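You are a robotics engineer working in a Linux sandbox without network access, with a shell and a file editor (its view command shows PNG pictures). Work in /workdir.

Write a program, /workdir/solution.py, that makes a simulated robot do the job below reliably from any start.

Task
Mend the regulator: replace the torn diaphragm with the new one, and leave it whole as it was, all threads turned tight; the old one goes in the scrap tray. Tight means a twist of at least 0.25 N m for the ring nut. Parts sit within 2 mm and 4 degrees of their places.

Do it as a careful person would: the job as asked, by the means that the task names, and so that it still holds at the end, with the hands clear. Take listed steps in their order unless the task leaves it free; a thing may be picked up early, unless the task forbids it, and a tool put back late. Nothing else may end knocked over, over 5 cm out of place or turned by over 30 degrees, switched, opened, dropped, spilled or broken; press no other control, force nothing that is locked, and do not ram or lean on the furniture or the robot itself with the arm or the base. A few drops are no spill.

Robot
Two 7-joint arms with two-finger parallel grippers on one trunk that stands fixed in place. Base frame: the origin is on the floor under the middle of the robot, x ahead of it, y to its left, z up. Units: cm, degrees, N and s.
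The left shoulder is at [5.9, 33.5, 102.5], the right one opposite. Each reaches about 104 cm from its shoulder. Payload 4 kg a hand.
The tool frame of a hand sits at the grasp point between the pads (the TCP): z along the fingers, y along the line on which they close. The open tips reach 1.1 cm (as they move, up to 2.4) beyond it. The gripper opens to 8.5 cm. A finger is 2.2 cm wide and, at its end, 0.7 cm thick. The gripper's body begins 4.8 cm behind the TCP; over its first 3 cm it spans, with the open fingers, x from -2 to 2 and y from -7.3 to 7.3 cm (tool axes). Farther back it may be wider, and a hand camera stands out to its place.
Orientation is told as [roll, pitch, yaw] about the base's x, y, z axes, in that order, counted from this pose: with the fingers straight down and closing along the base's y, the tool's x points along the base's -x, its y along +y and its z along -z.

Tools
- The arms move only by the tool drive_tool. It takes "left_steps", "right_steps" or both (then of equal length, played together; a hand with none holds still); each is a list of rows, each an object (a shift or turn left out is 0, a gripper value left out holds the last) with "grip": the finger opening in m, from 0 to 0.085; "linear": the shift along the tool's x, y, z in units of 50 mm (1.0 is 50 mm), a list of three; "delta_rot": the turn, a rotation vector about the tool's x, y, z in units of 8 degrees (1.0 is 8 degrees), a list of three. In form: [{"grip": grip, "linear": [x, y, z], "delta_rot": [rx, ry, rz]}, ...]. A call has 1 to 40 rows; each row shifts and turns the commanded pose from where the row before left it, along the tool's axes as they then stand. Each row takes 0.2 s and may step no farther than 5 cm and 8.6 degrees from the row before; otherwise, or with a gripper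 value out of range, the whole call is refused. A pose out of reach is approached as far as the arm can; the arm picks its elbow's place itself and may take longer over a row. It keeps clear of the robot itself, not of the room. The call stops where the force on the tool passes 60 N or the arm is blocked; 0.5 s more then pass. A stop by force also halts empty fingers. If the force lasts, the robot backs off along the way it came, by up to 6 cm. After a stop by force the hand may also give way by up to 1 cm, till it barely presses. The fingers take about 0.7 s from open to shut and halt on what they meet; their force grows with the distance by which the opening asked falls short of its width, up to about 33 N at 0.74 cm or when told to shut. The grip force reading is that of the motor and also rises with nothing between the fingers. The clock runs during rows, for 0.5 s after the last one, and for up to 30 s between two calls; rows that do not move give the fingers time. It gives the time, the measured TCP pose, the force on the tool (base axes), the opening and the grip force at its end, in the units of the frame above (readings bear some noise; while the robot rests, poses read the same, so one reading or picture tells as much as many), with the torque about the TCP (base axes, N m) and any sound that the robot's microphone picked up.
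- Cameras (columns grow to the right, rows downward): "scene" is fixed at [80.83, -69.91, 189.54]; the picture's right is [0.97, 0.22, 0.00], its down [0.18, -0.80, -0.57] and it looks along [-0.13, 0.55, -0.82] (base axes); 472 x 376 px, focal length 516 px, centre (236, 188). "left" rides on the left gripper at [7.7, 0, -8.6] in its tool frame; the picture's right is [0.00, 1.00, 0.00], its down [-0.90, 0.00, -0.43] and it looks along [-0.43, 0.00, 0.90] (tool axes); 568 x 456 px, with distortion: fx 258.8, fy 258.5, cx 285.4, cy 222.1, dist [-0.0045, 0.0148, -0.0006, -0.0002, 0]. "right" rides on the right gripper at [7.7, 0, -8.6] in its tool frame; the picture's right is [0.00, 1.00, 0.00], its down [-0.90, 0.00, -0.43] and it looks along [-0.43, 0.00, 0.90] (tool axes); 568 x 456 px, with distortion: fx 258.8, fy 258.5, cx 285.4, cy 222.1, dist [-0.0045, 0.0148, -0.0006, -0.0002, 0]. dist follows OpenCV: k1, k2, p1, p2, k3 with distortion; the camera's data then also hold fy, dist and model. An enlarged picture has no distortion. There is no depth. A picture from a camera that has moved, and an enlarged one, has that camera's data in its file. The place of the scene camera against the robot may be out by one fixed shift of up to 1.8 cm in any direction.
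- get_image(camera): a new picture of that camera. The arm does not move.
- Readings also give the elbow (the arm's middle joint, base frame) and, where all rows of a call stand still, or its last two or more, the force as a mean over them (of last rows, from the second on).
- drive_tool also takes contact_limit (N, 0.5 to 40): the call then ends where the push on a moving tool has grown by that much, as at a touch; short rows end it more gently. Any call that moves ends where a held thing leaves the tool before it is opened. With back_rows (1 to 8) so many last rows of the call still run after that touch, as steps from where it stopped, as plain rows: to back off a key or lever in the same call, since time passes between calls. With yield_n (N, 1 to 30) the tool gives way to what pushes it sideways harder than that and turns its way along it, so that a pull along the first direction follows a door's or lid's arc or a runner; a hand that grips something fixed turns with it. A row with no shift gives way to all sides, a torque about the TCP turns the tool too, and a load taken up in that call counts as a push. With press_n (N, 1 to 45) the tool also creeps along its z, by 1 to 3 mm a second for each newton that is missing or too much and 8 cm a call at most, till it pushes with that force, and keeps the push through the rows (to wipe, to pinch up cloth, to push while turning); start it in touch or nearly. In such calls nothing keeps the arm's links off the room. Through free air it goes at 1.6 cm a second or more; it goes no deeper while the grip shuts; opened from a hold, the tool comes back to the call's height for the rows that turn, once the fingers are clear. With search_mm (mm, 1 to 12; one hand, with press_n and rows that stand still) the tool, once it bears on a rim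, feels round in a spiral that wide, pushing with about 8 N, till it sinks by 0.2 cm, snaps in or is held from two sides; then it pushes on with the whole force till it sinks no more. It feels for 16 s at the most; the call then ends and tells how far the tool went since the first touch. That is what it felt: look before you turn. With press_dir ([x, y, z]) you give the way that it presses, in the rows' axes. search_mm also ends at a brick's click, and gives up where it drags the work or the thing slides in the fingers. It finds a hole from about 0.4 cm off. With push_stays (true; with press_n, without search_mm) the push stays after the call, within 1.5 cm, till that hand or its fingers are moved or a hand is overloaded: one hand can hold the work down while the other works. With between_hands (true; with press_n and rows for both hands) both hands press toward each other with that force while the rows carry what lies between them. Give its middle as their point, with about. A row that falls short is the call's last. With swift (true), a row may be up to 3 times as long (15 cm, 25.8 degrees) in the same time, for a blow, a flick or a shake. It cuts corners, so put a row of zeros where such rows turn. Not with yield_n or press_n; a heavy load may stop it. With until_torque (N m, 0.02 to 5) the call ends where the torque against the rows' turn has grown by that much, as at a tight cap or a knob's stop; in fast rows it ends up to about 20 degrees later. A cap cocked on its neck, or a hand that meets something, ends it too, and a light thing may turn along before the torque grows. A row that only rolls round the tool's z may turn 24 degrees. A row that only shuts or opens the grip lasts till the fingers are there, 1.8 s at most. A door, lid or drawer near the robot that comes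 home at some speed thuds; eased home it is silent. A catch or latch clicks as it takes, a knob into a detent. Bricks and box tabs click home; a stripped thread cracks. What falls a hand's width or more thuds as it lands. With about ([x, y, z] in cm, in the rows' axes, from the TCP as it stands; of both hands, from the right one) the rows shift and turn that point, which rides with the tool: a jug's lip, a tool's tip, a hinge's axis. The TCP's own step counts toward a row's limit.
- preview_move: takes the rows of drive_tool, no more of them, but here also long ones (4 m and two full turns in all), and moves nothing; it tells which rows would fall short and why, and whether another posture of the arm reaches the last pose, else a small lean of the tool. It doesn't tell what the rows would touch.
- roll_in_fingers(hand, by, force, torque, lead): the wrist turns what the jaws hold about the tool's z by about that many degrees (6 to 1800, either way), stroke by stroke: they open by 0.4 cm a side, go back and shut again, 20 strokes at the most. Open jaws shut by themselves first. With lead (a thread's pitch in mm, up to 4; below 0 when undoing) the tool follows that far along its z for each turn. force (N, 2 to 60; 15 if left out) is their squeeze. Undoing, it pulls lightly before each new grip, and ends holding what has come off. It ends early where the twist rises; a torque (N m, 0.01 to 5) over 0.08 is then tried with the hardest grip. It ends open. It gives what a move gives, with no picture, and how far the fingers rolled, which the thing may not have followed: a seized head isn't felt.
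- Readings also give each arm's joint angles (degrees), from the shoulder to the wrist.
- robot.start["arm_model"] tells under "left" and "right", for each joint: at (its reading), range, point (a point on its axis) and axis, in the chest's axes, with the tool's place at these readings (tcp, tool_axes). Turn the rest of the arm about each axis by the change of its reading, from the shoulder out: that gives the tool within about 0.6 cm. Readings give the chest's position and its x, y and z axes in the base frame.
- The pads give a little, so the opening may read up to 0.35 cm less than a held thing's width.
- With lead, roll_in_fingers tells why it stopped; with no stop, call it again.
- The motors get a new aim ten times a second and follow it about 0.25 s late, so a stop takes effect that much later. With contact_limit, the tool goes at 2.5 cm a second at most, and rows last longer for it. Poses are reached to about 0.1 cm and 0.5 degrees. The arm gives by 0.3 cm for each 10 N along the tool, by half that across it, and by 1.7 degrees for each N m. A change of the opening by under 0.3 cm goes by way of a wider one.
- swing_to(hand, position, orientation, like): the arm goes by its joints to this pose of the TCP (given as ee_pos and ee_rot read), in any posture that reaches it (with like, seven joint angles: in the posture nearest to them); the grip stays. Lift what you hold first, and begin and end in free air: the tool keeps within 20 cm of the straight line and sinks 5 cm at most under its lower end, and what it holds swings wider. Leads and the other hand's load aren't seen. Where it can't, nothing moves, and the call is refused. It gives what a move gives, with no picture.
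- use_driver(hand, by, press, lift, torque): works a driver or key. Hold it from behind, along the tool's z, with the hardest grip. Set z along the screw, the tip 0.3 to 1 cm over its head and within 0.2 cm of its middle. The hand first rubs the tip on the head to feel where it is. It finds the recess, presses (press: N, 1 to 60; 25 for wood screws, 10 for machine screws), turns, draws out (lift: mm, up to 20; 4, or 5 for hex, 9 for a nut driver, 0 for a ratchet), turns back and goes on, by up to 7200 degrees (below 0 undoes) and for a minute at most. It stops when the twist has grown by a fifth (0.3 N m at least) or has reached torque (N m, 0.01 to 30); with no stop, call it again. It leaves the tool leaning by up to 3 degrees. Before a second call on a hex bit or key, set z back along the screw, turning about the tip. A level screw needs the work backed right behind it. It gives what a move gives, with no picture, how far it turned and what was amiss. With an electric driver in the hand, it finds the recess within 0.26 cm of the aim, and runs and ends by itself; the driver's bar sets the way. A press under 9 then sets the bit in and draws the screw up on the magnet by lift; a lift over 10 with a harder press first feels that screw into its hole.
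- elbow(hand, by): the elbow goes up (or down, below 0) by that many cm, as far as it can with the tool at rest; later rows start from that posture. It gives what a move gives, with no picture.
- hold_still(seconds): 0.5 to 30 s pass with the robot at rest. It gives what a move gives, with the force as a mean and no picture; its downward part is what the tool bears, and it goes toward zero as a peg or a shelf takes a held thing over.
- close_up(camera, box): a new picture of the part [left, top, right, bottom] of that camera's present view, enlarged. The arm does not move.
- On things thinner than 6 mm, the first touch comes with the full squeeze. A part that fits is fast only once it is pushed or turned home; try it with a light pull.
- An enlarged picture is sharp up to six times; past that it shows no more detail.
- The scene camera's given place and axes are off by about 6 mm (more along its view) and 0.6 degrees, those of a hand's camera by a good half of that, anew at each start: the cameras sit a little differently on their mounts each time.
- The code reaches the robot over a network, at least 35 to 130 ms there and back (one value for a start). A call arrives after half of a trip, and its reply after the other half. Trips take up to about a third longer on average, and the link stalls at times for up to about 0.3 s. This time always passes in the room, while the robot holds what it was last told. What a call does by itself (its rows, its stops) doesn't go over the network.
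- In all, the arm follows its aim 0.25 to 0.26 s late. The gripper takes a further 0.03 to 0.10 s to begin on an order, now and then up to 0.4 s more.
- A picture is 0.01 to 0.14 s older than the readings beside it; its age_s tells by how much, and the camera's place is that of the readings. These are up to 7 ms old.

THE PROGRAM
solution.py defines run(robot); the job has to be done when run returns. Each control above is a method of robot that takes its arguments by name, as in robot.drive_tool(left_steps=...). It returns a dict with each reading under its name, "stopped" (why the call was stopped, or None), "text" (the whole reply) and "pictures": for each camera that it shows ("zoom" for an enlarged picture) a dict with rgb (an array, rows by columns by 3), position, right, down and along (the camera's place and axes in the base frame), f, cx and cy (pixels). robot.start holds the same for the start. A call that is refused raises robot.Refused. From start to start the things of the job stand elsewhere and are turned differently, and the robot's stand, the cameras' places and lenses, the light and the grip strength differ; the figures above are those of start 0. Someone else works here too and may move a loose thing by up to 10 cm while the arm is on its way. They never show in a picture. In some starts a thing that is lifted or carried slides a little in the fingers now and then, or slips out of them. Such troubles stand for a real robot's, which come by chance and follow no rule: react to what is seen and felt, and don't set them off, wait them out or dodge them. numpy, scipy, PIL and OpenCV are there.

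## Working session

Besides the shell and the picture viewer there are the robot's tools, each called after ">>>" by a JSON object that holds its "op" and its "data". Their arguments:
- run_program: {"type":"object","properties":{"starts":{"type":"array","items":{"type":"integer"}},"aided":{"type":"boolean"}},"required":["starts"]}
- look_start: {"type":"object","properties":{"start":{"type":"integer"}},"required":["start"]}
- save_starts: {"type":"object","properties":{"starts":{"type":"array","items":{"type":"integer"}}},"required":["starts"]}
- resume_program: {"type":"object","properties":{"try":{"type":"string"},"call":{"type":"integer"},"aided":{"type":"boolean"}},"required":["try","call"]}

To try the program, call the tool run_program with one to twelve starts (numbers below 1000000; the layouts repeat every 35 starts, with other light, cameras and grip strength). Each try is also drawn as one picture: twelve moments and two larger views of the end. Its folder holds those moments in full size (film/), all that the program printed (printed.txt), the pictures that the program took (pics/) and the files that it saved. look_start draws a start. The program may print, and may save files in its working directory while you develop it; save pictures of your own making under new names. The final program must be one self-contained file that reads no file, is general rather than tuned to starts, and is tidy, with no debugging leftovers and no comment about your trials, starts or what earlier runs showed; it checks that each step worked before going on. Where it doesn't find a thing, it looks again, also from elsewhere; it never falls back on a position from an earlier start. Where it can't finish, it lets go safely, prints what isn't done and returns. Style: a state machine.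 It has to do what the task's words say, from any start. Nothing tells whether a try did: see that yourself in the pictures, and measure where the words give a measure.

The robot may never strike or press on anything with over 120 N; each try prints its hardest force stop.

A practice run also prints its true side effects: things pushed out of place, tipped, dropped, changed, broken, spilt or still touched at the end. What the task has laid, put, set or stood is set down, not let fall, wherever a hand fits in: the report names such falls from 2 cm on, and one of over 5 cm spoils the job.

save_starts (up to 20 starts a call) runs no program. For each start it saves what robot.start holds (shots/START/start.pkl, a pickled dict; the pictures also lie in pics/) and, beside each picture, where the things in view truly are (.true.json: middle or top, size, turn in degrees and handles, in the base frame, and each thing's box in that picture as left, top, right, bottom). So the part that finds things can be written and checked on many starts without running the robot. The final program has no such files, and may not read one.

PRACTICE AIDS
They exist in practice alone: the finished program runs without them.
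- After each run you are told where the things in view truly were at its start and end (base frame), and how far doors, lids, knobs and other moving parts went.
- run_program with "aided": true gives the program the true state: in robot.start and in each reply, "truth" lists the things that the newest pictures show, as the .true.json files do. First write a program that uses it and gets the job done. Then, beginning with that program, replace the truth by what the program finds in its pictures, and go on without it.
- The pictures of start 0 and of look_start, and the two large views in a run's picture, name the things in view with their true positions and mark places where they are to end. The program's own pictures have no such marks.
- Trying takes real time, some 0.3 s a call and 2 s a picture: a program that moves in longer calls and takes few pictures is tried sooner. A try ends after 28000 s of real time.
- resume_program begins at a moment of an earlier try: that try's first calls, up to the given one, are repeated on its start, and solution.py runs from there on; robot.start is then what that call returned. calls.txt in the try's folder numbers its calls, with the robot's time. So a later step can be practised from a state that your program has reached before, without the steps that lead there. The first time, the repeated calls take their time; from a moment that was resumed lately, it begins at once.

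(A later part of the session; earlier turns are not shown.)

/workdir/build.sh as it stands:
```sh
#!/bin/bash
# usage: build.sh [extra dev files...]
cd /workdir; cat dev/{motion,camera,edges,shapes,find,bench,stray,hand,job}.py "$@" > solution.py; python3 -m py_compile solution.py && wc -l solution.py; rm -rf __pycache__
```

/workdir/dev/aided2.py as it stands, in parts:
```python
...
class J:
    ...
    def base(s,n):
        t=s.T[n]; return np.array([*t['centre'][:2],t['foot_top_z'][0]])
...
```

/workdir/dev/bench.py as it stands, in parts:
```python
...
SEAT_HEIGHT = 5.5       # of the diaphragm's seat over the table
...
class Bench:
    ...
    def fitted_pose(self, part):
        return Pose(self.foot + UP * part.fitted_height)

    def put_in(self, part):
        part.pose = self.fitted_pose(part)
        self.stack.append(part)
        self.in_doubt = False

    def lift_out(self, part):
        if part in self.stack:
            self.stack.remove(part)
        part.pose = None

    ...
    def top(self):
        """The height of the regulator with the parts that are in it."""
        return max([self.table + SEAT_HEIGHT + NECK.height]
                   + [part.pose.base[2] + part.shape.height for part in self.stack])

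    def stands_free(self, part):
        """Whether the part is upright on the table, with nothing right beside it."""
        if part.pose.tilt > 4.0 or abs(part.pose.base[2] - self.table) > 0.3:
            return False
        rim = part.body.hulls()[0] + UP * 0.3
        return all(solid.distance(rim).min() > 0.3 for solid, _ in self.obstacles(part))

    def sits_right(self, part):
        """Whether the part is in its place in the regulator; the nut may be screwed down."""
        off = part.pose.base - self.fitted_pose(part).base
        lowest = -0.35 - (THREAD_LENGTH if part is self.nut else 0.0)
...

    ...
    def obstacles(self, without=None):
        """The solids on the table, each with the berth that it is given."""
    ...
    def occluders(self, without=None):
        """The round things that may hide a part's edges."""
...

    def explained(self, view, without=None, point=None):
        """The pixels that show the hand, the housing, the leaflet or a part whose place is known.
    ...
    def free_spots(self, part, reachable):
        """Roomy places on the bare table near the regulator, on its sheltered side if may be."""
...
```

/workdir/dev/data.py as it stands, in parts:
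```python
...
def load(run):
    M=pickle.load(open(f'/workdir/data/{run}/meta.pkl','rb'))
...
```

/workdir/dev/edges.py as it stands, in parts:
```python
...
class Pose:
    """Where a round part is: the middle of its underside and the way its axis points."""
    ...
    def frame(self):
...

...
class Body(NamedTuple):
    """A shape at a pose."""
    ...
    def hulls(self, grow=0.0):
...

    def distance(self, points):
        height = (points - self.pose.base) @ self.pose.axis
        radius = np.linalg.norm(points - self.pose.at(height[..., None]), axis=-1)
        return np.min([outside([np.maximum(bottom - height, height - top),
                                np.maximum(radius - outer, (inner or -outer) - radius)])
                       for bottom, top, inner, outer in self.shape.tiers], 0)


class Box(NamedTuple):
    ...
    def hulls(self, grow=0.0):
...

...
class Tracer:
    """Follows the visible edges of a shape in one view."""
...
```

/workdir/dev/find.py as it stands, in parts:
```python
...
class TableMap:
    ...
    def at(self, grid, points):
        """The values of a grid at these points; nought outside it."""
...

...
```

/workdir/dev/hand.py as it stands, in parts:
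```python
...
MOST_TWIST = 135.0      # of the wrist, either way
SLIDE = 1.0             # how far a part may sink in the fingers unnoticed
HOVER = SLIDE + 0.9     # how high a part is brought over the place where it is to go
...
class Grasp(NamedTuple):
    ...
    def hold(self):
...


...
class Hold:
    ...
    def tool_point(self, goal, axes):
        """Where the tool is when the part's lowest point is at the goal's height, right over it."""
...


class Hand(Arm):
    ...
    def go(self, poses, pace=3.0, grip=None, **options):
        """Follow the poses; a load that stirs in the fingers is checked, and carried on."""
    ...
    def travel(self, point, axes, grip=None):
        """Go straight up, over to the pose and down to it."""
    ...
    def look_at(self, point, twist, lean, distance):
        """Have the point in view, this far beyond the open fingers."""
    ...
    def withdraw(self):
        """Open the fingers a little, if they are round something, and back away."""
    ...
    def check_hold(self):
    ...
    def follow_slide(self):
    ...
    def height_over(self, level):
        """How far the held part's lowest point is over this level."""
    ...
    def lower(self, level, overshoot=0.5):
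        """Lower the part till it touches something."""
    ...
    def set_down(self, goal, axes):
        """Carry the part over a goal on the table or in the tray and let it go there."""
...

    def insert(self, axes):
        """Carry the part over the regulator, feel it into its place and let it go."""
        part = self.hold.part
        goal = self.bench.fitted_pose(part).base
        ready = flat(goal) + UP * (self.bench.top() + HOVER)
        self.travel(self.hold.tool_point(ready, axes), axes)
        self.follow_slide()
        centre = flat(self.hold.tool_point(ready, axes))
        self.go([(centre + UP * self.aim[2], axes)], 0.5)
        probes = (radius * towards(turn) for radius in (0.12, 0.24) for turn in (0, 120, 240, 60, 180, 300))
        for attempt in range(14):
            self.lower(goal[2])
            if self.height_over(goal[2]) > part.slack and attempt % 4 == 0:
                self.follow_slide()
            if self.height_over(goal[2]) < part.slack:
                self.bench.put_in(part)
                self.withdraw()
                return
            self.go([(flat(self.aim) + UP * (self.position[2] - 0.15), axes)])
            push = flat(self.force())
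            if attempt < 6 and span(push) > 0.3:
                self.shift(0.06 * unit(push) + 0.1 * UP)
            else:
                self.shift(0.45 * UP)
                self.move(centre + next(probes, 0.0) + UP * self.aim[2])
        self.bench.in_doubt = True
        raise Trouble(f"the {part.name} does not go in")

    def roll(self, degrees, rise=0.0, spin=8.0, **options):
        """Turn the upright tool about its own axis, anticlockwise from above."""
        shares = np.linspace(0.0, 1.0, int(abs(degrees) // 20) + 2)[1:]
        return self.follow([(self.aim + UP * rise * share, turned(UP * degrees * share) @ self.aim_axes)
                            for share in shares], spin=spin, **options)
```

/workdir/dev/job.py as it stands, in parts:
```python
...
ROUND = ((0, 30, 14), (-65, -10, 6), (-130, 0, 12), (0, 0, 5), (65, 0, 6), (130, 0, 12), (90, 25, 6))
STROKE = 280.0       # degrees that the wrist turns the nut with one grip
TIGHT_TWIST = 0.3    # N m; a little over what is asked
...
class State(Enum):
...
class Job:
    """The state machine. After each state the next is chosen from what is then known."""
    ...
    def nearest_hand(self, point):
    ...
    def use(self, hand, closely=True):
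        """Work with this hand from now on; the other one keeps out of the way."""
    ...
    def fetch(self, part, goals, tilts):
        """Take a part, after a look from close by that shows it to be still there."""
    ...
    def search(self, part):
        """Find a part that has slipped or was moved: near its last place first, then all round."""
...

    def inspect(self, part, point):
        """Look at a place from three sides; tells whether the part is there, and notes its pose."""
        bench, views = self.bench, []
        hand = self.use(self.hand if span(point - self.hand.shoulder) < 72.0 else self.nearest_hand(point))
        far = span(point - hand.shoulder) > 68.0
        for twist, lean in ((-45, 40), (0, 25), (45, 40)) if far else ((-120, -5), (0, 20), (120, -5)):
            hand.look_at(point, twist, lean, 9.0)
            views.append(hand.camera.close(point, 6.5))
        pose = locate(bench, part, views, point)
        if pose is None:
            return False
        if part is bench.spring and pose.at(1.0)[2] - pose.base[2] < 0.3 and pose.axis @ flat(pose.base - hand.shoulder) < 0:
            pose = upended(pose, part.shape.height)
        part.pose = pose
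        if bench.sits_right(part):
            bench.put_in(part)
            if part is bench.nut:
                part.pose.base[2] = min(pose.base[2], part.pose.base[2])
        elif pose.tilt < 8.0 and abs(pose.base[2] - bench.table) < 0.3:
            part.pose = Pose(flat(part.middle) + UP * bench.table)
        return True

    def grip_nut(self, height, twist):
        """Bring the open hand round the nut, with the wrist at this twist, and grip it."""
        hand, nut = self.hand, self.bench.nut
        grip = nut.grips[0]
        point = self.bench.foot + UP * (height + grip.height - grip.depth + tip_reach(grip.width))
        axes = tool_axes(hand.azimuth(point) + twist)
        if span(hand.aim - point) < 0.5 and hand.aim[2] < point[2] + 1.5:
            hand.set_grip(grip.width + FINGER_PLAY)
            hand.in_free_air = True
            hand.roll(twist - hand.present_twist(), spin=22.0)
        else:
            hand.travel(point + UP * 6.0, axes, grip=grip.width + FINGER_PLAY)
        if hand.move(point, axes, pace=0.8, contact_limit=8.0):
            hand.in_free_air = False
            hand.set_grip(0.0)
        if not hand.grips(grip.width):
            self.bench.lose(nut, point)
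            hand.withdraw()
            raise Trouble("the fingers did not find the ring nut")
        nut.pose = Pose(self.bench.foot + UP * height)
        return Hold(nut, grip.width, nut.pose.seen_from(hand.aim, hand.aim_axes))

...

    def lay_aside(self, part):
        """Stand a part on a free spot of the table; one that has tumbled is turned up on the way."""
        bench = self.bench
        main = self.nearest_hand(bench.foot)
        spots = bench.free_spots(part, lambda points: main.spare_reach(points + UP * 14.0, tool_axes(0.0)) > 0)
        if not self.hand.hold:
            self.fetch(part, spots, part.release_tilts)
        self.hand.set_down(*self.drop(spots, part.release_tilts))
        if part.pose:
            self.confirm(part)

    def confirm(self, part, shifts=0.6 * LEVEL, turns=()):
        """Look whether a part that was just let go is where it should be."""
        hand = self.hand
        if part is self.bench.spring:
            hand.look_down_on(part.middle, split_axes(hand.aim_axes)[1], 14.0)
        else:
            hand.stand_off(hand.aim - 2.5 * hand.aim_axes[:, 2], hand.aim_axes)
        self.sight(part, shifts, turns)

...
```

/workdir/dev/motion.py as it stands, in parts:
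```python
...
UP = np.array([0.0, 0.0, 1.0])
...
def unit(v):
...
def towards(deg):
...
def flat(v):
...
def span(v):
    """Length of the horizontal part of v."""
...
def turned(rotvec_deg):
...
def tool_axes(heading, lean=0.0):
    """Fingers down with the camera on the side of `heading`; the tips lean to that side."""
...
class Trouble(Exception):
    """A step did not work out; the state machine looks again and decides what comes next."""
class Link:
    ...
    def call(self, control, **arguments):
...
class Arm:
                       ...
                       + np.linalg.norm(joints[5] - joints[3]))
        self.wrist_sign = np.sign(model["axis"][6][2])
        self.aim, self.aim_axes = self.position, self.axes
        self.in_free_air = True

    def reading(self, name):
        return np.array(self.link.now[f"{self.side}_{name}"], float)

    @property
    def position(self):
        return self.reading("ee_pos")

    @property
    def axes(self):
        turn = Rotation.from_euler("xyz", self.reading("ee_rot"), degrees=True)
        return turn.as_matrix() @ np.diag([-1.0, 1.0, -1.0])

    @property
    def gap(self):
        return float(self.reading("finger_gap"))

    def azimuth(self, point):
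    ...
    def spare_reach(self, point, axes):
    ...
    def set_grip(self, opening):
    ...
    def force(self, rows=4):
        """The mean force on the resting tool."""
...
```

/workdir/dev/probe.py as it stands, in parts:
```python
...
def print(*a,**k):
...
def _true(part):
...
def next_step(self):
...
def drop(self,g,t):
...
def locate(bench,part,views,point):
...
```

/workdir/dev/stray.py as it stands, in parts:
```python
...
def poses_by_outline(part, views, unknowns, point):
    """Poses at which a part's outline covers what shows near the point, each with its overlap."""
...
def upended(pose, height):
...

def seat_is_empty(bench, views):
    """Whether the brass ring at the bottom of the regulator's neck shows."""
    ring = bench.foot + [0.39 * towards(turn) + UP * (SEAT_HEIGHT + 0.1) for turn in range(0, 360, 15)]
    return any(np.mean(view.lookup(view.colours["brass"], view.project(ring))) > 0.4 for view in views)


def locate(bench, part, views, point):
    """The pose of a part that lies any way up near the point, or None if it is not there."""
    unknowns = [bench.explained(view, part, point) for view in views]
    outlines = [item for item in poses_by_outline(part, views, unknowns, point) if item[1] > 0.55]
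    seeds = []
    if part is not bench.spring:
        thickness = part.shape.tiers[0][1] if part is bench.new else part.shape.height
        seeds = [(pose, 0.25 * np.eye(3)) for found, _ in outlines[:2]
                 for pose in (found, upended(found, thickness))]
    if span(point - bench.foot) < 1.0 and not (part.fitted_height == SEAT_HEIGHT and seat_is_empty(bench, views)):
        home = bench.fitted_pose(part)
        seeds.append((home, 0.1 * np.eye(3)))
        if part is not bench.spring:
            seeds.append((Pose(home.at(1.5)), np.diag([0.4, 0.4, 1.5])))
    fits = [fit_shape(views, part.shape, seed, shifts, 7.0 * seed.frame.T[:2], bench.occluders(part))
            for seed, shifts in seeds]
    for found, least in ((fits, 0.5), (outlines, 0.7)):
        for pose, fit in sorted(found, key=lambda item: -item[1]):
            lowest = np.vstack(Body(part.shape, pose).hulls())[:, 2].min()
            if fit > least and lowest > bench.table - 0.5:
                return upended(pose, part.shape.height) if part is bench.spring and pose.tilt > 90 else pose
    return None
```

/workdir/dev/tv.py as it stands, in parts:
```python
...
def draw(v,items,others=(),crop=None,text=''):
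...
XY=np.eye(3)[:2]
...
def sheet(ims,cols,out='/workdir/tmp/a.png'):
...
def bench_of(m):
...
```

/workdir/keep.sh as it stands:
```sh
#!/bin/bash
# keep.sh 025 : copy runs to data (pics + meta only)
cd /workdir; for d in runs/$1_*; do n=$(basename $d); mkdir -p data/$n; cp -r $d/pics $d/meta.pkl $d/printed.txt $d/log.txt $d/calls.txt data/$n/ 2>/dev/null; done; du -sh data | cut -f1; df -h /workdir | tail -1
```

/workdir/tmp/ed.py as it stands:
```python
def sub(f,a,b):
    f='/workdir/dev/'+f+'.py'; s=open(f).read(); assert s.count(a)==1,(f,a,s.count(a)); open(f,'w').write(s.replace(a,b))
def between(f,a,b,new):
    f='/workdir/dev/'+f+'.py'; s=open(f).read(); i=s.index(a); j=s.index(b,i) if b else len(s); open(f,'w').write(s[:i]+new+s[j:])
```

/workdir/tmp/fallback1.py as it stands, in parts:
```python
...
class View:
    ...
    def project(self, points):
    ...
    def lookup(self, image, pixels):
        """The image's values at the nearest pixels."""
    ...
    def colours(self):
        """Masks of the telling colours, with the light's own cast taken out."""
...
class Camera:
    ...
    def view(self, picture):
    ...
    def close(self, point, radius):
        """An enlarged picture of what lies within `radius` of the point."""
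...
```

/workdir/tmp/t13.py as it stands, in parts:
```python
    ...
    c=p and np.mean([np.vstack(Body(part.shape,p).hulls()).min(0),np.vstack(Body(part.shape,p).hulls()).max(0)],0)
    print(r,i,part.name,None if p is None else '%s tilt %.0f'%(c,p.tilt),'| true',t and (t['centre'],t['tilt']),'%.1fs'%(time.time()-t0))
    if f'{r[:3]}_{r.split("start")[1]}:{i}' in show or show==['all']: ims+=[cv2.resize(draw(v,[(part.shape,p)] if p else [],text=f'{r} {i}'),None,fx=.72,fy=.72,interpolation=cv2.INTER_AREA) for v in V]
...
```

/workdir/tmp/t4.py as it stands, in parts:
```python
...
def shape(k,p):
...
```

```bash
cd /workdir && ./keep.sh 030 >/dev/null; sed -n '/FIT new/,$p' runs/030_start15/log.txt | grep -v "fit#" | cut -c1-260; grep -B2 -A8 "not where" runs/030_start15/log.txt | cut -c1-200
```

```text
216 FIT new diaphragm
    drop left [52.   43.97 79.52] slant -0 lean 0 twist 16
    lower 0.70
    lower 0.05
    lower 0.68
   ! 272.9 ['the left tool went since the first touch: [0.1, 0.07, -0.02]']
TRIAL new diaphragm B d [-0.1  -0.01] f0 [ 0.52  0.26 -0.06] h 0.68 -> -0.04 (-0.01) moved [0.15 0.06] turn 4.3 F [-4.9 -1.5  6.2] 20s
    lower 0.63
TRIAL new diaphragm C d [ 0.1  -0.03] f0 [-1.77  0.79  0.24] h 0.63 -> -0.03 (-0.02) moved [0.01 0.  ] turn 0.1 F [-0.4 -0.7  7.5] 4s
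    lower 0.79
   ! 308.7 ['the left tool went since the first touch: [-0.03, -0.09, -0.74]', 'stopped in row 3 (left hand): it sank and bears again, or is held from two sides; the commanded pose is now th']
TRIAL new diaphragm B d [0.09 0.12] f0 [ 0.08 -0.48  0.  ] h 0.79 -> -0.00 (0.01) moved [ 0.01 -0.1 ] turn 0.2 F [-0.2 -0.6  0.9] 6s
    lower 0.75
TRIAL new diaphragm C d [ 0.14 -0.05] f0 [-0.25 -0.03  0.12] h 0.75 -> 0.24 (0.34) moved [-0.19  0.13] turn 0.5 F [0.3 0.7 0.4] 4s
    lower 0.75
   ! 343.6 ['the left tool went since the first touch: [0.04, -0.06, -0.74]', 'stopped in row 3 (left hand): it sank and bears again, or is held from two sides; the commanded pose is now th']
TRIAL new diaphragm B d [-0.08  0.19] f0 [ 0.44 -0.2   0.14] h 0.75 -> -0.05 (-0.00) moved [ 0.01 -0.08] turn 0.5 F [ 0.6 -1.5  0. ] 6s
    lower 0.72
TRIAL new diaphragm C d [-0.18  0.09] f0 [ 0.28 -0.45  0.36] h 0.72 -> -0.00 (-0.01) moved [ 0.   -0.06] turn 0.1 F [-0.3 -0.8  7.1] 4s
    lower 0.82
   ! 387.0 ['the left tool went since the first touch: [-0.13, 0.32, -0.84]', 'stopped in row 3 (left hand): it sank and bears again, or is held from two sides; the commanded pose is now th']
TRIAL new diaphragm B d [ 0.14 -0.26] f0 [-0.32 -0.09  0.06] h 0.82 -> -0.04 (0.00) moved [-0.12  0.33] turn 0.4 F [ 0.1 -0.4  1.2] 14s
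    lower 0.82
TRIAL new diaphragm C d [-0.25  0.16] f0 [-0.1  -0.05  0.29] h 0.82 -> 0.73 (0.83) moved [ 0.05 -0.01] turn 0.9 F [ 0.7 -1.5  6.8] 4s
    lower 0.79
    lower 0.72
    lower 0.69
    lower 0.67
    lower 0.29
430 FIT spring
FIT: the spring is not where it was
433 SEARCH spring
  LOCATE#47 spring at [70.23 57.73 74.52] -> (array([68.8 , 57.2 , 75.59]), 'tilt 7') true ([69.0, 57.3, 75.7], 0) 0.6s
451 FIT spring
    drop left [52.   43.97 80.12] slant 0 lean 0 twist -88
    lower -0.04
    lower -0.01
TRIAL spring free [-0.14 -0.05] -0.01
    lower -0.01
TRIAL spring free [0.15 0.03] -0.01
    lower 1.58
   ! 528.0 ['the left tool went since the first touch: [-0.04, 0.07, -1.56]', 'stopped in row 3 (left hand): it sank and bears again, or is held from two sides; the commanded pose is now th']
TRIAL spring B d [ 0.  -0.2] f0 [-0.22  1.29  0.52] h 1.58 -> 0.00 (0.00) moved [-0.08  0.05] turn 0.6 F [-0.5  0.7  0.9] 7s
    lower 1.59
TRIAL spring C d [-0.19 -0.05] f0 [-0.07 -0.06 -0.23] h 1.59 -> -0.00 (-0.00) moved [0.   0.03] turn 0.1 F [ 0.  -0.1  7.5] 4s
    lower 1.75
   ! 563.7 ['the left tool went since the first touch: [0.11, -0.1, -1.67]', 'stopped in row 3 (left hand): it sank and bears again, or is held from two sides; the commanded pose is now th']
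TRIAL spring B d [-0.14  0.26] f0 [-0.13 -0.06 -0.07] h 1.75 -> -0.01 (-0.01) moved [ 0.2  -0.12] turn 0.8 F [-0.7 -1.2 -0.3] 7s
    lower 1.74
TRIAL spring C d [ 0.07 -0.29] f0 [-0.14 -0.09 -0.05] h 1.74 -> 0.96 (0.96) moved [-0.03  0.19] turn 0.5 F [0.4 1.4 0.8] 4s
583 FIT bonnet
    drop left [52.   43.97 79.92] slant 0 lean 0 twist -73
    lower -0.02
    lower 0.27
TRIAL bonnet free [-0.05  0.14] 0.27
    lower 0.01
TRIAL bonnet free [-0.14  0.04] 0.01
    lower 0.38
   ! 668.7 ['the left tool went since the first touch: [-0.09, -0.11, -0.39]', 'stopped in row 3 (left hand): it sank and bears again, or is held from two sides; the commanded pose is now th']
TRIAL bonnet B d [0.2  0.22] f0 [-1.73 -2.16  0.63] h 0.38 -> 0.02 (-0.06) moved [-0.1 -0.1] turn 0.8 F [ 0.  -0.4 -0.4] 12s
    lower 0.44
TRIAL bonnet C d [-0.25  0.17] f0 [ 0.09 -0.14  0.29] h 0.44 -> 0.42 (0.49) moved [ 0.04 -0.02] turn 0.6 F [ 0.5 -0.1  6.4] 4s
    lower 0.07
698 FIT ring nut
    drop left [52.   43.97 80.02] slant 0 lean 0 twist -59
    lower 0.07
    lower 0.02
TRIAL ring nut free [0.04 0.14] 0.02
    lower 0.01
TRIAL ring nut free [-0.01  0.15] 0.01
    lower 2.86
   ! 781.4 ['the left tool went since the first touch: [-0.05, 0.18, -2.74]', 'stopped in row 3 (left hand): it sank and bears again, or is held from two sides; the commanded pose is now th']
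TRIAL ring nut B d [ 0.  -0.3] f0 [ 0.14  0.04 -1.28] h 2.86 -> 0.00 (-0.02) moved [-0.02  0.27] turn 0.3 F [0.6 0.4 0.4] 8s
    lower 2.84
TRIAL ring nut C d [-0.06  0.29] f0 [ 0.15 -0.32 -0.89] h 2.84 -> 0.29 (0.30) moved [-0.02 -0.06] turn 0.1 F [ 0.6 -2.8  0. ] 4s
    lower -0.01
813 TIGHTEN 
813 DONE 
The regulator is mended.
cpu 29
430 FIT spring
    fit#42 spring 1 q 0.03 d [-1.27 -0.47  0.  ] tilt 0.0 err [-7.12 -2.04  0.02] 
FIT: the spring is not where it was
433 SEARCH spring
  LOCATE#47 spring at [70.23 57.73 74.52] -> (array([68.8 , 57.2 , 75.59]), 'tilt 7') true ([69.0, 57.3, 75.7], 0) 0.6s
451 FIT spring
    fit#48 spring 1 q 0.78 d [0.11 0.07 0.  ] tilt 0.0 err [-0.09 -0.03  0.02] 
    drop left [52.   43.97 80.12] slant 0 lean 0 twist -88
    lower -0.04
    fit#49 spring 1 q 0.73 d [ 0.09 -0.01  0.  ] tilt 0.0 err [-0.01  0.06  0.02] 
    lower -0.01
```

```bash
cd /workdir && export OMP_NUM_THREADS=1
cat > tmp/e.py <<'E'
from ed import *
between('hand','    def insert(','    def roll(','''    def press(self, rows, **options):
        """Push the part straight down for a while, the way that the options say."""
        self.link.call("drive_tool", **{f"{self.side}_steps": [{}] * rows}, press_n=6.0,
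                       press_dir=(-UP @ self.aim_axes).round(4).tolist(), **options)
        self.aim = self.position - UP * GIVE * self.reading("ft_force")[2]
        self.aim_axes = self.axes
        self.check_hold()

    def is_down(self, level, slack):
        """Whether the part is down at this level; it may seem too high only for having slid."""
        if self.height_over(level) > slack:
            self.follow_slide()
        return self.height_over(level) < slack

    def insert(self, axes):
        """Carry the part over the regulator, feel it into its place and let it go."""
        part = self.hold.part
        goal = self.bench.fitted_pose(part).base
        ready = flat(goal) + UP * (self.bench.top() + HOVER)
        self.travel(self.hold.tool_point(ready, axes), axes)
        self.follow_slide()
        self.go([(flat(self.hold.tool_point(ready, axes)) + UP * self.aim[2], axes)], 0.5)
        self.lower(goal[2])
        if not self.is_down(goal[2], part.slack / 2):
            for rows, options in ((18, {"yield_n": 1.0}), (3, {"search_mm": 3.5}),
                                  (3, {"search_mm": 5.0})):
                self.press(rows, **options)
                if self.is_down(goal[2], part.slack):
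                    break
            else:
                self.bench.in_doubt = True
                raise Trouble(f"the {part.name} does not go in")
        self.bench.put_in(part)
        self.withdraw()

''')
sub('hand','''SLIDE = 1.0 ''','''GIVE = 0.03             # cm that the arm gives for each newton along the tool
SLIDE = 1.0 ''')
sub('bench','''        rim = part.body.hulls()[0] + UP * 0.3
        return all(solid.distance(rim).min() > 0.3 for solid, _ in self.obstacles(part))
''','''        return self.keeps_off(part, part.body, 0.3)

    def keeps_off(self, part, body, distance):
        """Whether the part, filling this body, is so far from all other things."""
        skin = np.vstack(body.hulls())
        return all(solid.distance(skin).min() > distance for solid, _ in self.obstacles(part))

    def settle(self, part):
        """On the open table a part rests upright or on its side; correct a pose near to that."""
        for tilt in (0.0, part.lying_tilt):
            if abs(part.pose.tilt - tilt) < 20.0:
                axis = turned(tilt * unit(np.cross(UP, part.pose.axis))) @ UP
                body = Body(part.shape, Pose(part.middle - axis * part.shape.height / 2, axis))
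                sink = body.lowest - self.table
                body.pose.base[2] -= sink
                if abs(sink) < 0.6 and self.keeps_off(part, body, 0.0):
                    part.pose = body.pose
''')
sub('edges','''    def distance(self, points):
        height = (points - self.pose.base)''','''    @property
    def lowest(self):
        return np.vstack(self.hulls())[:, 2].min()

    def distance(self, points):
        height = (points - self.pose.base)''')
sub('stray','''            lowest = np.vstack(Body(part.shape, pose).hulls())[:, 2].min()
            if fit > least and lowest > bench.table - 0.5:''','''            if fit > least and Body(part.shape, pose).lowest > bench.table - 0.5:''')
sub('job','''        elif pose.tilt < 8.0 and abs(pose.base[2] - bench.table) < 0.3:
            part.pose = Pose(flat(part.middle) + UP * bench.table)
''','''        else:
            bench.settle(part)
''')
E
cd tmp && python3 e.py && cd .. && cat > tmp/t15.py <<'E'
exec(open('/workdir/dev/off.py').read()); ims=[]
_f=fit_shape; Q=[]
def fit_shape(*a,**k):
    r=_f(*a,**k); Q.append(round(r[1],2)); return r
for r in sys.argv[1:]:
    M=load(r)
    for i,m in enumerate(M):
        if 'stage' not in m: continue
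        V=[view(k,m['mount']) for k in M[i-2:i+1]]
        b=bench_of(m); tests=[(p,True) for p in b.stack[-1:]]
        nxt={():['new diaphragm','torn diaphragm'],('torn diaphragm',):['spring'],('new diaphragm',):['spring']}.get(m['stage']) or {2:['bonnet'],3:['ring nut'],4:[]}[len(m['stage'])]
        tests+=[(p,False) for p in b.parts if p.name in nxt]
        for p,there in tests:
            b=bench_of(m); part=[x for x in b.parts if x.name==p.name][0]; b.lift_out(part); Q.clear()
            pose=locate(b,part,V,flat(b.foot)+UP*b.top()); part.pose=pose
            print(r,i+1,part.name,'present' if there else 'ABSENT','->',pose and ('%s tilt %.1f'%(pose.base-b.fitted_pose(part).base,pose.tilt),b.sits_right(part)),Q)
E
python3 tmp/t15.py 029_start2 029_start5
```

```text
029_start2 16 ring nut present -> ('[-0.03  0.   -0.45] tilt 0.8', True) [0.18, 0.26, 0.26, 0.26, 0.72, 0.65]
029_start2 20 bonnet present -> ('[-0.03  0.03  0.1 ] tilt 0.1', True) [0.67, 0.31, 0.68, 0.35, 0.66, 0.67]
029_start2 20 ring nut ABSENT -> None [0.29, 0.37, 0.24, 0.27, 0.28, 0.23]
029_start2 24 spring present -> ('[-0.01 -0.01  0.19] tilt 0.3', True) [0.72]
029_start2 24 bonnet ABSENT -> ('[12.58 -3.87 -4.64] tilt 26.2', False) [0.27, 0.28, 0.24, 0.27, 0.35, 0.36]
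029_start2 28 torn diaphragm present -> ('[ 0.02 -0.01  0.11] tilt 0.6', True) [0.67, 0.69]
029_start2 28 spring ABSENT -> ('[ 3.76  6.62 -6.12] tilt 7.4', False) [0.24]
029_start2 33 new diaphragm ABSENT -> None []
029_start2 33 torn diaphragm ABSENT -> None []
029_start2 46 new diaphragm present -> ('[-0.01  0.    1.09] tilt 175.5', np.False_) [0.64, 0.97, 0.3, 0.53, 0.8, 0.8]
029_start2 46 spring ABSENT -> ('[ 3.77  6.68 -6.08] tilt 7.2', False) [0.23]
029_start2 51 spring present -> ('[-0.03  0.11  0.19] tilt 0.1', True) [0.74]
029_start2 51 bonnet ABSENT -> ('[12.49 -3.83 -4.53] tilt 20.2', False) [0.32, 0.32, 0.26, 0.24, 0.39, 0.35]
029_start2 58 bonnet present -> ('[-0.05 -0.    0.08] tilt 0.2', True) [0.66, 0.35, 0.37, 0.29, 0.66, 0.66]
029_start2 58 ring nut ABSENT -> None [0.23, 0.33, 0.38, 0.28, 0.26, 0.23]
029_start2 65 ring nut present -> ('[-0.02  0.01  0.13] tilt 1.0', True) [0.35, 0.28, 0.27, 0.28, 0.74, 0.67]
029_start5 16 ring nut present -> ('[ 0.    0.   -0.69] tilt 0.4', True) [0.21, 0.26, 0.26, 0.21, 0.45, 0.52]
029_start5 20 bonnet present -> ('[0.08 0.03 0.01] tilt 1.2', True) [0.49, 0.28, 0.29, 0.33, 0.49, 0.49]
029_start5 20 ring nut ABSENT -> None [0.24, 0.24, 0.26, 0.21, 0.25, 0.21]
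029_start5 24 spring present -> ('[-0.1   0.05 -0.07] tilt 2.4', True) [0.62]
029_start5 24 bonnet ABSENT -> None [0.32, 0.26]
029_start5 28 torn diaphragm present -> ('[ 0.04 -0.01 -0.09] tilt 0.4', True) [0.74, 0.73]
029_start5 28 spring ABSENT -> ('[ 1.78  7.6  -6.4 ] tilt 11.7', False) [0.22]
029_start5 33 new diaphragm ABSENT -> None []
029_start5 33 torn diaphragm ABSENT -> None []
029_start5 59 new diaphragm present -> ('[0.16 0.64 1.36] tilt 137.2', False) [0.26, 0.25, 0.29, 0.25]
029_start5 59 spring ABSENT -> ('[ 1.85  7.56 -6.41] tilt 9.1', False) [0.21]
029_start5 64 spring present -> ('[-0.02 -0.   -0.05] tilt 1.4', True) [0.6]
029_start5 64 bonnet ABSENT -> None [0.3, 0.22]
029_start5 78 bonnet present -> ('[ 0.04  0.   -0.08] tilt 1.0', True) [0.6, 0.28, 0.24, 0.27, 0.6, 0.6]
029_start5 78 ring nut ABSENT -> None [0.28, 0.29, 0.28, 0.22, 0.25, 0.26]
029_start5 85 ring nut present -> ('[-0.   -0.02 -0.04] tilt 0.3', True) [0.19, 0.27, 0.23, 0.18, 0.52, 0.53]
```

```bash
cd /workdir && export OMP_NUM_THREADS=1 && cat > tmp/t16.py <<'E'
exec(open('/workdir/dev/off.py').read()); ims=[]
M=load('029_start5')
for i in (20,59,85):
    m=M[i-1]; V=[view(k,m['mount']) for k in M[i-3:i]]; b=bench_of(m); part=b.stack[-1]
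    p,q=fit_shape(V,part.shape,part.pose,.1*np.eye(3),7*XY,b.occluders(part)); print(q,seat_is_empty(b,V))
    ims+=[draw(v,[(part.shape,p)],b.occluders(part),crop=170) for v in V]
sheet(ims,3)
E
python3 tmp/t16.py
```

```text
0.49372862029646525 True
0.5366876310272537 True
0.5214446952595937 True
```

View /workdir/tmp/a.png

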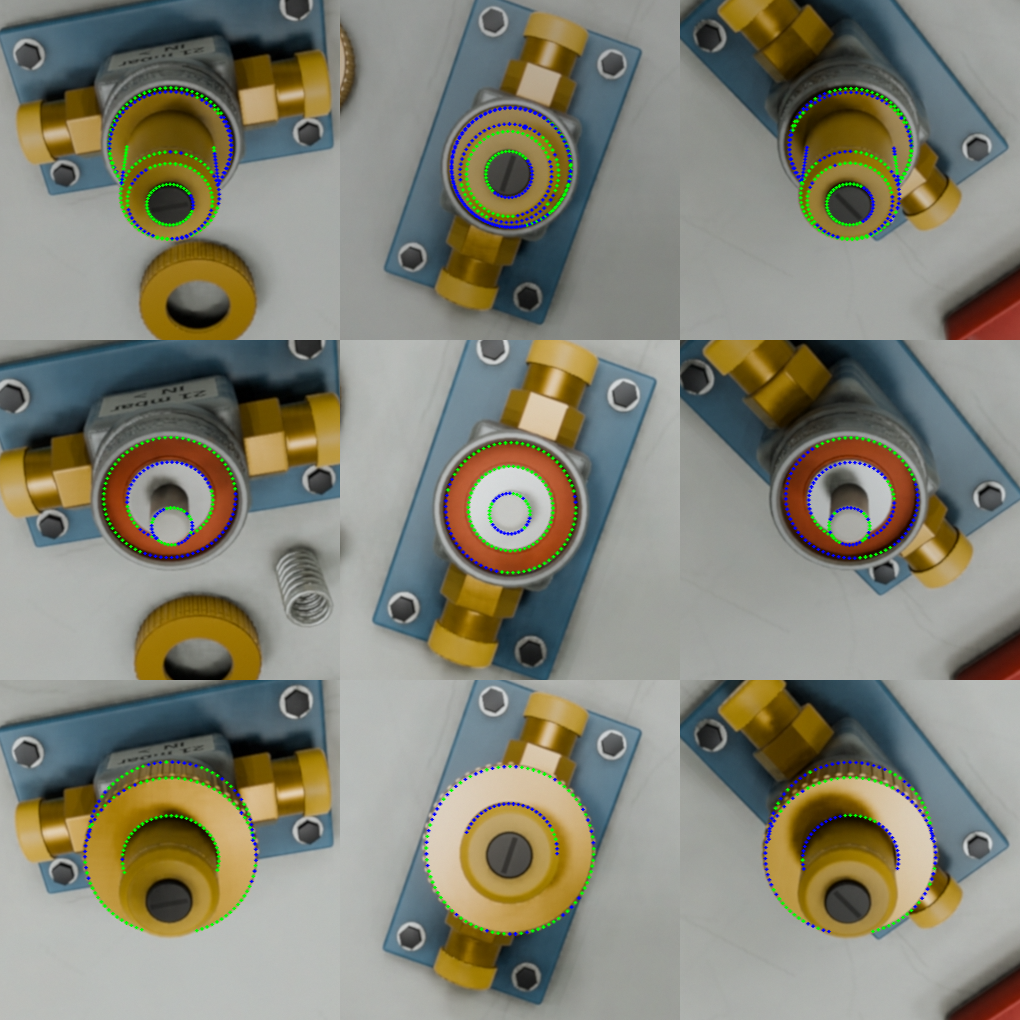

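```bash
cd /workdir && export OMP_NUM_THREADS=1 && cat > tmp/e.py <<'E'
from ed import *
between('stray','def seat_is_empty(',None,'''def seat_is_empty(bench, views):
    """Whether the brass ring at the bottom of the regulator's neck shows from above."""
    view = min(views, key=lambda view: span(view.position - bench.foot))
    ring = [bench.foot + 0.39 * towards(turn) + UP * (SEAT_HEIGHT + 0.1) for turn in range(0, 360, 15)]
    return np.mean(view.lookup(view.colours["brass"], view.project(ring))) > 0.4


def evidence(views, shape, pose, others):
    """The share of a shape's edges that the views, each by itself, bear out; and their number."""
    counts = [len(Tracer(view, shape, pose, others).pixels) for view in views]
    shares = [fit_shape([view], shape, pose, 0.03 * view.axes.T[:2], (), others)[1] for view in views]
    return np.dot(shares, counts) / max(sum(counts), 1), sum(counts)


def locate(bench, part, views, point):
    """The pose of a part that lies any way up near the point, or None if it is not there."""
    shape, others = part.shape, bench.occluders(part)
    unknowns = [bench.explained(view, part, point) for view in views]
    outlines = [item for item in poses_by_outline(part, views, unknowns, point) if item[1] > 0.55]
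    seeds = []
    if part is not bench.spring:
        thickness = shape.tiers[0][1] if part is bench.new else shape.height
        seeds = [(pose, 0.25 * np.eye(3)) for found, _ in outlines[:2]
                 for pose in (found, upended(found, thickness))]
    if span(point - bench.foot) < 1.0 and not (part is bench.old and seat_is_empty(bench, views)):
        home = bench.fitted_pose(part)
        seeds.append((home, 0.1 * np.eye(3)))
        if part is not bench.spring:
            seeds.append((Pose(home.at(1.5)), np.diag([0.4, 0.4, 1.5])))
    found = []
    for seed, shifts in seeds:
        pose, agreement = fit_shape(views, shape, seed, shifts, 7.0 * seed.frame.T[:2], others)
        if agreement > 0.33:
            share, count = evidence(views, shape, pose, others)
            DBG.append((round(agreement,2),round(share,2),count,round(pose.tilt)))
            if share > 0.53:
                found.append((pose, 1.0 + (share - 0.4) * count))
    found += [(pose, fit) for pose, fit in outlines if fit > 0.7]
    for pose, _ in sorted(found, key=lambda item: -item[1]):
        if Body(shape, pose).lowest > bench.table - 0.5:
            return upended(pose, shape.height) if part is bench.spring and pose.tilt > 90 else pose
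    return None
DBG=[]
''')
E
cd tmp && python3 e.py && cd .. && sed -i 's/Q.clear()/DBG.clear()/; s/,Q)$/,[tuple(map(float,d)) for d in DBG])/' tmp/t15.py && python3 tmp/t15.py 029_start2 029_start5 | sed 's/np.False_/False/; s/\.0,/,/g; s/\.0)/)/g' | cut -c5-230; sed -i "s/'%.1fs'%(time.time()-t0))/'%.1fs'%(time.time()-t0),[tuple(map(float,d)) for d in globals().get('DBG',[])]); globals().get('DBG',[]).clear()/" tmp/t13.py; python3 tmp/t13.py | sed 's/\.0,/,/g; s/\.0)/)/g'
```

```text
start2 16 ring nut present -> ('[-0.03  0.   -0.45] tilt 0.8', True) [(0.72, 0.73, 422, 1), (0.65, 0.73, 423, 1)]
start2 20 bonnet present -> ('[-0.03  0.03  0.1 ] tilt 0.1', True) [(0.67, 0.67, 871, 0), (0.68, 0.67, 871, 0), (0.35, 0.35, 284, 173), (0.66, 0.67, 871, 0), (0.67, 0.67, 871, 0)]
start2 20 ring nut ABSENT -> None [(0.37, 0.36, 439, 33)]
start2 24 spring present -> ('[-0.01 -0.01  0.19] tilt 0.3', True) [(0.72, 0.75, 301, 0)]
start2 24 bonnet ABSENT -> ('[12.58 -3.87 -4.64] tilt 26.2', False) [(0.35, 0.37, 875, 1), (0.36, 0.35, 449, 3)]
start2 28 torn diaphragm present -> ('[0.05 0.02 0.09] tilt 0.3', True) [(0.67, 0.74, 477, 0), (0.69, 0.69, 477, 1)]
start2 28 spring ABSENT -> ('[ 3.76  6.62 -6.12] tilt 7.4', False) []
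start2 33 new diaphragm ABSENT -> None []
start2 33 torn diaphragm ABSENT -> None []
start2 46 new diaphragm present -> ('[-0.07 -0.    0.12] tilt 0.4', True) [(0.64, 0.66, 475, 3), (0.97, 0.97, 117, 175), (0.53, 0.53, 133, 153), (0.8, 0.79, 471, 0), (0.8, 0.8, 471, 0)]
start2 46 spring ABSENT -> ('[ 3.77  6.68 -6.08] tilt 7.2', False) []
start2 51 spring present -> ('[-0.03  0.11  0.19] tilt 0.1', True) [(0.74, 0.76, 307, 0)]
start2 51 bonnet ABSENT -> ('[12.49 -3.83 -4.53] tilt 20.2', False) [(0.39, 0.39, 877, 3), (0.35, 0.38, 877, 2)]
start2 58 bonnet present -> ('[-0.05 -0.    0.08] tilt 0.2', True) [(0.66, 0.68, 873, 0), (0.35, 0.37, 293, 172), (0.37, 0.41, 834, 10), (0.66, 0.69, 873, 0), (0.66, 0.69, 873, 0)]
start2 58 ring nut ABSENT -> None [(0.33, 0.37, 449, 34), (0.38, 0.37, 463, 28)]
start2 65 ring nut present -> ('[-0.02  0.01  0.13] tilt 1.0', True) [(0.35, 0.35, 461, 29), (0.74, 0.75, 457, 1), (0.67, 0.69, 457, 1)]
start5 16 ring nut present -> ('[ 0.    0.   -0.69] tilt 0.4', True) [(0.45, 0.49, 467, 7), (0.52, 0.61, 439, 0)]
start5 20 bonnet present -> ('[ 0.04 -0.03 -0.11] tilt 0.5', True) [(0.49, 0.56, 877, 0), (0.49, 0.56, 877, 0), (0.49, 0.57, 877, 0)]
start5 20 ring nut ABSENT -> None []
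start5 24 spring present -> ('[-0.1   0.05 -0.07] tilt 2.4', True) [(0.62, 0.71, 306, 2)]
start5 24 bonnet ABSENT -> None []
start5 28 torn diaphragm present -> ('[ 0.04 -0.01 -0.09] tilt 0.4', True) [(0.74, 0.87, 459, 0), (0.73, 0.87, 459, 0)]
start5 28 spring ABSENT -> ('[ 1.78  7.6  -6.4 ] tilt 11.7', False) []
start5 33 new diaphragm ABSENT -> None []
start5 33 torn diaphragm ABSENT -> None []
start5 59 new diaphragm present -> ('[ 0.09 -0.02  0.06] tilt 2.4', True) [(0.54, 0.61, 477, 2), (0.53, 0.6, 477, 2)]
start5 59 spring ABSENT -> ('[ 1.85  7.56 -6.41] tilt 9.1', False) []
start5 64 spring present -> ('[-0.02 -0.   -0.05] tilt 1.4', True) [(0.6, 0.7, 310, 1)]
start5 64 bonnet ABSENT -> None []
start5 78 bonnet present -> ('[ 0.04  0.   -0.08] tilt 1.0', True) [(0.6, 0.63, 879, 1), (0.6, 0.63, 879, 1), (0.6, 0.63, 879, 1)]
start5 78 ring nut ABSENT -> None []
start5 85 ring nut present -> ('[-0.   -0.02 -0.04] tilt 0.3', True) [(0.52, 0.71, 443, 0), (0.53, 0.71, 443, 0)]
025_start1 33 ring nut [52.43 30.91 74.74] tilt 1 | true ([52.4, 30.9, 74.8], 0) 4.2s [(0.76, 0.77, 567, 1), (0.46, 0.49, 753, 179), (0.47, 0.48, 753, 179), (0.75, 0.77, 567, 1)]
026_start6 18 ring nut [68.48  9.33 75.14] tilt 169 | true ([68.5, 9.3, 75.2], 171) 3.7s [(0.46, 0.57, 729, 169), (0.34, 0.36, 567, 17), (0.4, 0.4, 566, 15), (0.47, 0.55, 729, 169)]
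026_start6 24 ring nut [70.84 11.16 76.69] tilt 91 | true ([70.7, 11.3, 76.9], 90) 3.7s [(0.51, 0.54, 524, 91), (0.47, 0.51, 513, 88), (0.48, 0.49, 505, 88), (0.52, 0.54, 524, 91)]
028_start17 37 new diaphragm [ 70.41 -21.15  75.03] tilt 1 | true ([70.4, -21.1, 75.1], 0) 3.2s [(0.54, 0.64, 111, 175), (0.42, 0.65, 473, 1), (0.42, 0.66, 473, 1), (0.65, 0.72, 111, 168)]
028_start2 24 new diaphragm [ 67.38 -20.6   75.08] tilt 3 | true ([67.4, -20.6, 75.1], 0) 3.0s [(0.7, 0.72, 473, 3), (1, 1, 115, 177), (0.71, 0.72, 473, 3), (1, 1, 111, 179)]
029_start2 39 new diaphragm [ 62.79 -13.28  75.09] tilt 0 | true ([62.8, -13.3, 75.1], 0) 3.2s [(0.93, 1, 117, 176), (0.87, 0.9, 475, 0), (0.86, 0.89, 475, 0), (0.89, 1, 111, 178)]
029_start5 71 bonnet [73.18 19.66 76.25] tilt 1 | true ([73.1, 19.6, 76.4], 0) 4.3s [(0.69, 0.78, 859, 1), (0.68, 0.78, 859, 1)]
030_start15 47 spring [68.78 57.1  75.42] tilt 7 | true ([69, 57.3, 75.7], 0) 0.8s []
```

```bash
cd /workdir && export OMP_NUM_THREADS=1 && cat > tmp/e.py <<'E'
from ed import *
sub('stray','''            DBG.append((round(agreement,2),round(share,2),count,round(pose.tilt)))
            if share > 0.53:''','''            if share > 0.46:''')
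sub('stray','DBG=[]\n','')
between('job','    def inspect(self','    def grip_nut(','''    def look_round(self, point):
        """Close views of a place from three sides."""
        near = span(point - self.hand.shoulder) < 72.0
        hand, views = self.use(self.hand if near else self.nearest_hand(point)), []
        for twist, lean in NEAR_SIDES if span(point - hand.shoulder) < 68.0 else FAR_SIDES:
            hand.look_at(point, twist, lean, 9.0)
            views.append(hand.camera.close(point, 6.5))
        return views

    def inspect(self, part, point):
        """Tells whether the part is at or near the point, and notes how it lies."""
        bench, half = self.bench, part.shape.height / 2
        pose = locate(bench, part, self.look_round(point), point)
        if pose and span(pose.at(half) - point) > 3.5:
            pose = locate(bench, part, self.look_round(pose.at(half)), pose.at(half))
        if pose is None:
            return False
        part.pose = pose
        if bench.sits_right(part):
            bench.put_in(part)
            if part is bench.nut:
                part.pose.base[2] = min(pose.base[2], part.pose.base[2])
            return True
        bench.settle(part)
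        outward = part.pose.axis @ flat(pose.base - self.hand.shoulder) > 0
        if part is bench.spring and part.pose.tilt > 70.0 and not outward:
            part.pose = upended(part.pose, part.shape.height)  # either end may be its top
        return True

''')
sub('job','''STROKE = 280.0''','''NEAR_SIDES, FAR_SIDES = ((-120, -5), (0, 20), (120, -5)), ((-45, 40), (0, 25), (45, 40))
STROKE = 280.0''')
between('job','    def lay_aside(','    def confirm(','''    def spots(self, part):
        """Free places for a part, within reach of the hand that is nearest to the regulator."""
        hand = self.nearest_hand(self.bench.foot)
        return self.bench.free_spots(
            part, lambda points: hand.spare_reach(points + UP * 14.0, tool_axes(0.0)) > 0)

    def lay_aside(self, part):
        """Stand a part on a free spot of the table; one that has tumbled is turned up on the way."""
        spots = self.spots(part)
        if not self.hand.hold:
            self.fetch(part, spots, part.release_tilts)
        self.hand.set_down(*self.drop(spots, part.release_tilts))
        if self.bench.in_doubt:
            part.pose = None
        if part.pose:
            self.confirm(part)

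''')
E
cd tmp && python3 e.py && cd .. && cat > dev/tumble.py <<'E'


# ---- development only: tumbles parts on purpose, to practise the recovery
RNG=np.random.default_rng()
_next3=Job.next_step
def sabotage(self,part,kind,x):
    b=self.bench; spots=self.spots(part); print('  SABOTAGE',part.name,kind,x)
    tilts=[x,-x] if kind=='tilt' else [0]
    keep=part.topples; part.topples=180
    try:
        if not self.hand.hold: self.fetch(part,spots,tilts)
        goal,axes=self.drop(spots,tilts+[np.sign(x)*60])
    finally: part.topples=keep
    h=self.hand
    if kind=='tilt': goal=goal+UP*1.2
    if kind=='fall': goal=goal+UP*x
    if kind=='off': goal=flat(b.foot)+UP*(b.top()+1.)+x*unit(flat(goal-b.foot)); axes=h.aim_axes
    h.travel(h.hold.tool_point(goal,axes),axes); h.set_grip(h.hold.width+1.5); h.force(8); h.check_hold()
def next_step3(self):
    s=_next3(self); part=s[1] or (self.bench.old if s[0] is State.SCRAP else None); b=self.bench
    if s[0] is State.SEARCH:
        t=_true(part)
        if t and t['centre'][2]<60: return State.DONE,None
    if s[0] in(State.LAY_ASIDE,State.SCRAP,State.FIT) and PLAN.get(part.name) and not b.in_doubt*len(b.stack):
        ok=(self.hand.hold and abs(self.hand.hold.slant)<30) or part in b.stack or (part.pose and b.stands_free(part))
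        if ok:
            try: sabotage(self,part,*PLAN[part.name].pop(0))
            except Trouble as e: print('  (sabotage) '+str(e))
            return self.next_step()
    if s[0] is State.FIT and not any(PLAN.values()) and all(b.stands_free(p) for p in b.whole if p not in b.stack) and STOP: return State.DONE,None
    return s
Job.next_step=next_step3
MOST_VISITS=20
E
cat > tmp/plan.py <<'E'

PLAN={'bonnet':[('tilt',90)],'spring':[('tilt',85)],'torn diaphragm':[('tilt',100)],'new diaphragm':[('tilt',100)]}; STOP=True
E
./build.sh tmp/plan.py dev/probe.py dev/tumble.py
```

```text
2087 solution.py
```

>>> {"op": "run_program", "data": {"starts": [0], "aided": true}}

```text
start 0: the program ran to its end; ended at 312 s after 175 calls; force stops 0; side effects: none; picture: runs/031_start0/film.png
truly, at the start (base frame, cm): diaphragm middle [64.0, 6.0, 75.1], turned -63.0 degrees; bonnet middle [57.3, -2.1, 82.3], turned -45.0 degrees; ring nut middle [57.3, -2.1, 80.2], turned -45.0 degrees; scrap tray top [74.4, -18.2, 74.4], turned -59.0 degrees; scrap tray middle [74.4, -18.2, 75.2], turned -59.0 degrees
truly, at the end (base frame, cm): diaphragm middle [64.0, 6.0, 75.1], turned -63.0 degrees; spring middle [65.1, 1.6, 75.0], turned 135.0 degrees; bonnet middle [65.2, -10.1, 76.4], turned -51.0 degrees; ring nut middle [70.3, -5.1, 74.8], turned -21.0 degrees; torn diaphragm middle [57.3, -2.1, 80.7], turned -45.0 degrees; scrap tray top [74.4, -18.2, 74.4], turned -59.0 degrees; regulator leaflet middle [87.8, 9.3, 87.3], turned -34.0 degrees; scrap tray middle [74.4, -18.2, 75.2], turned -59.0 degrees
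SEARCH: the arm did not get there
SEARCH: the arm did not get there
Not done: the new diaphragm is not in its place; the spring is not in its place; the bonnet is not in its place; the ring nut is not in its place; the torn diaphragm is not in the scrap tray; the ring nut is not tightened
```

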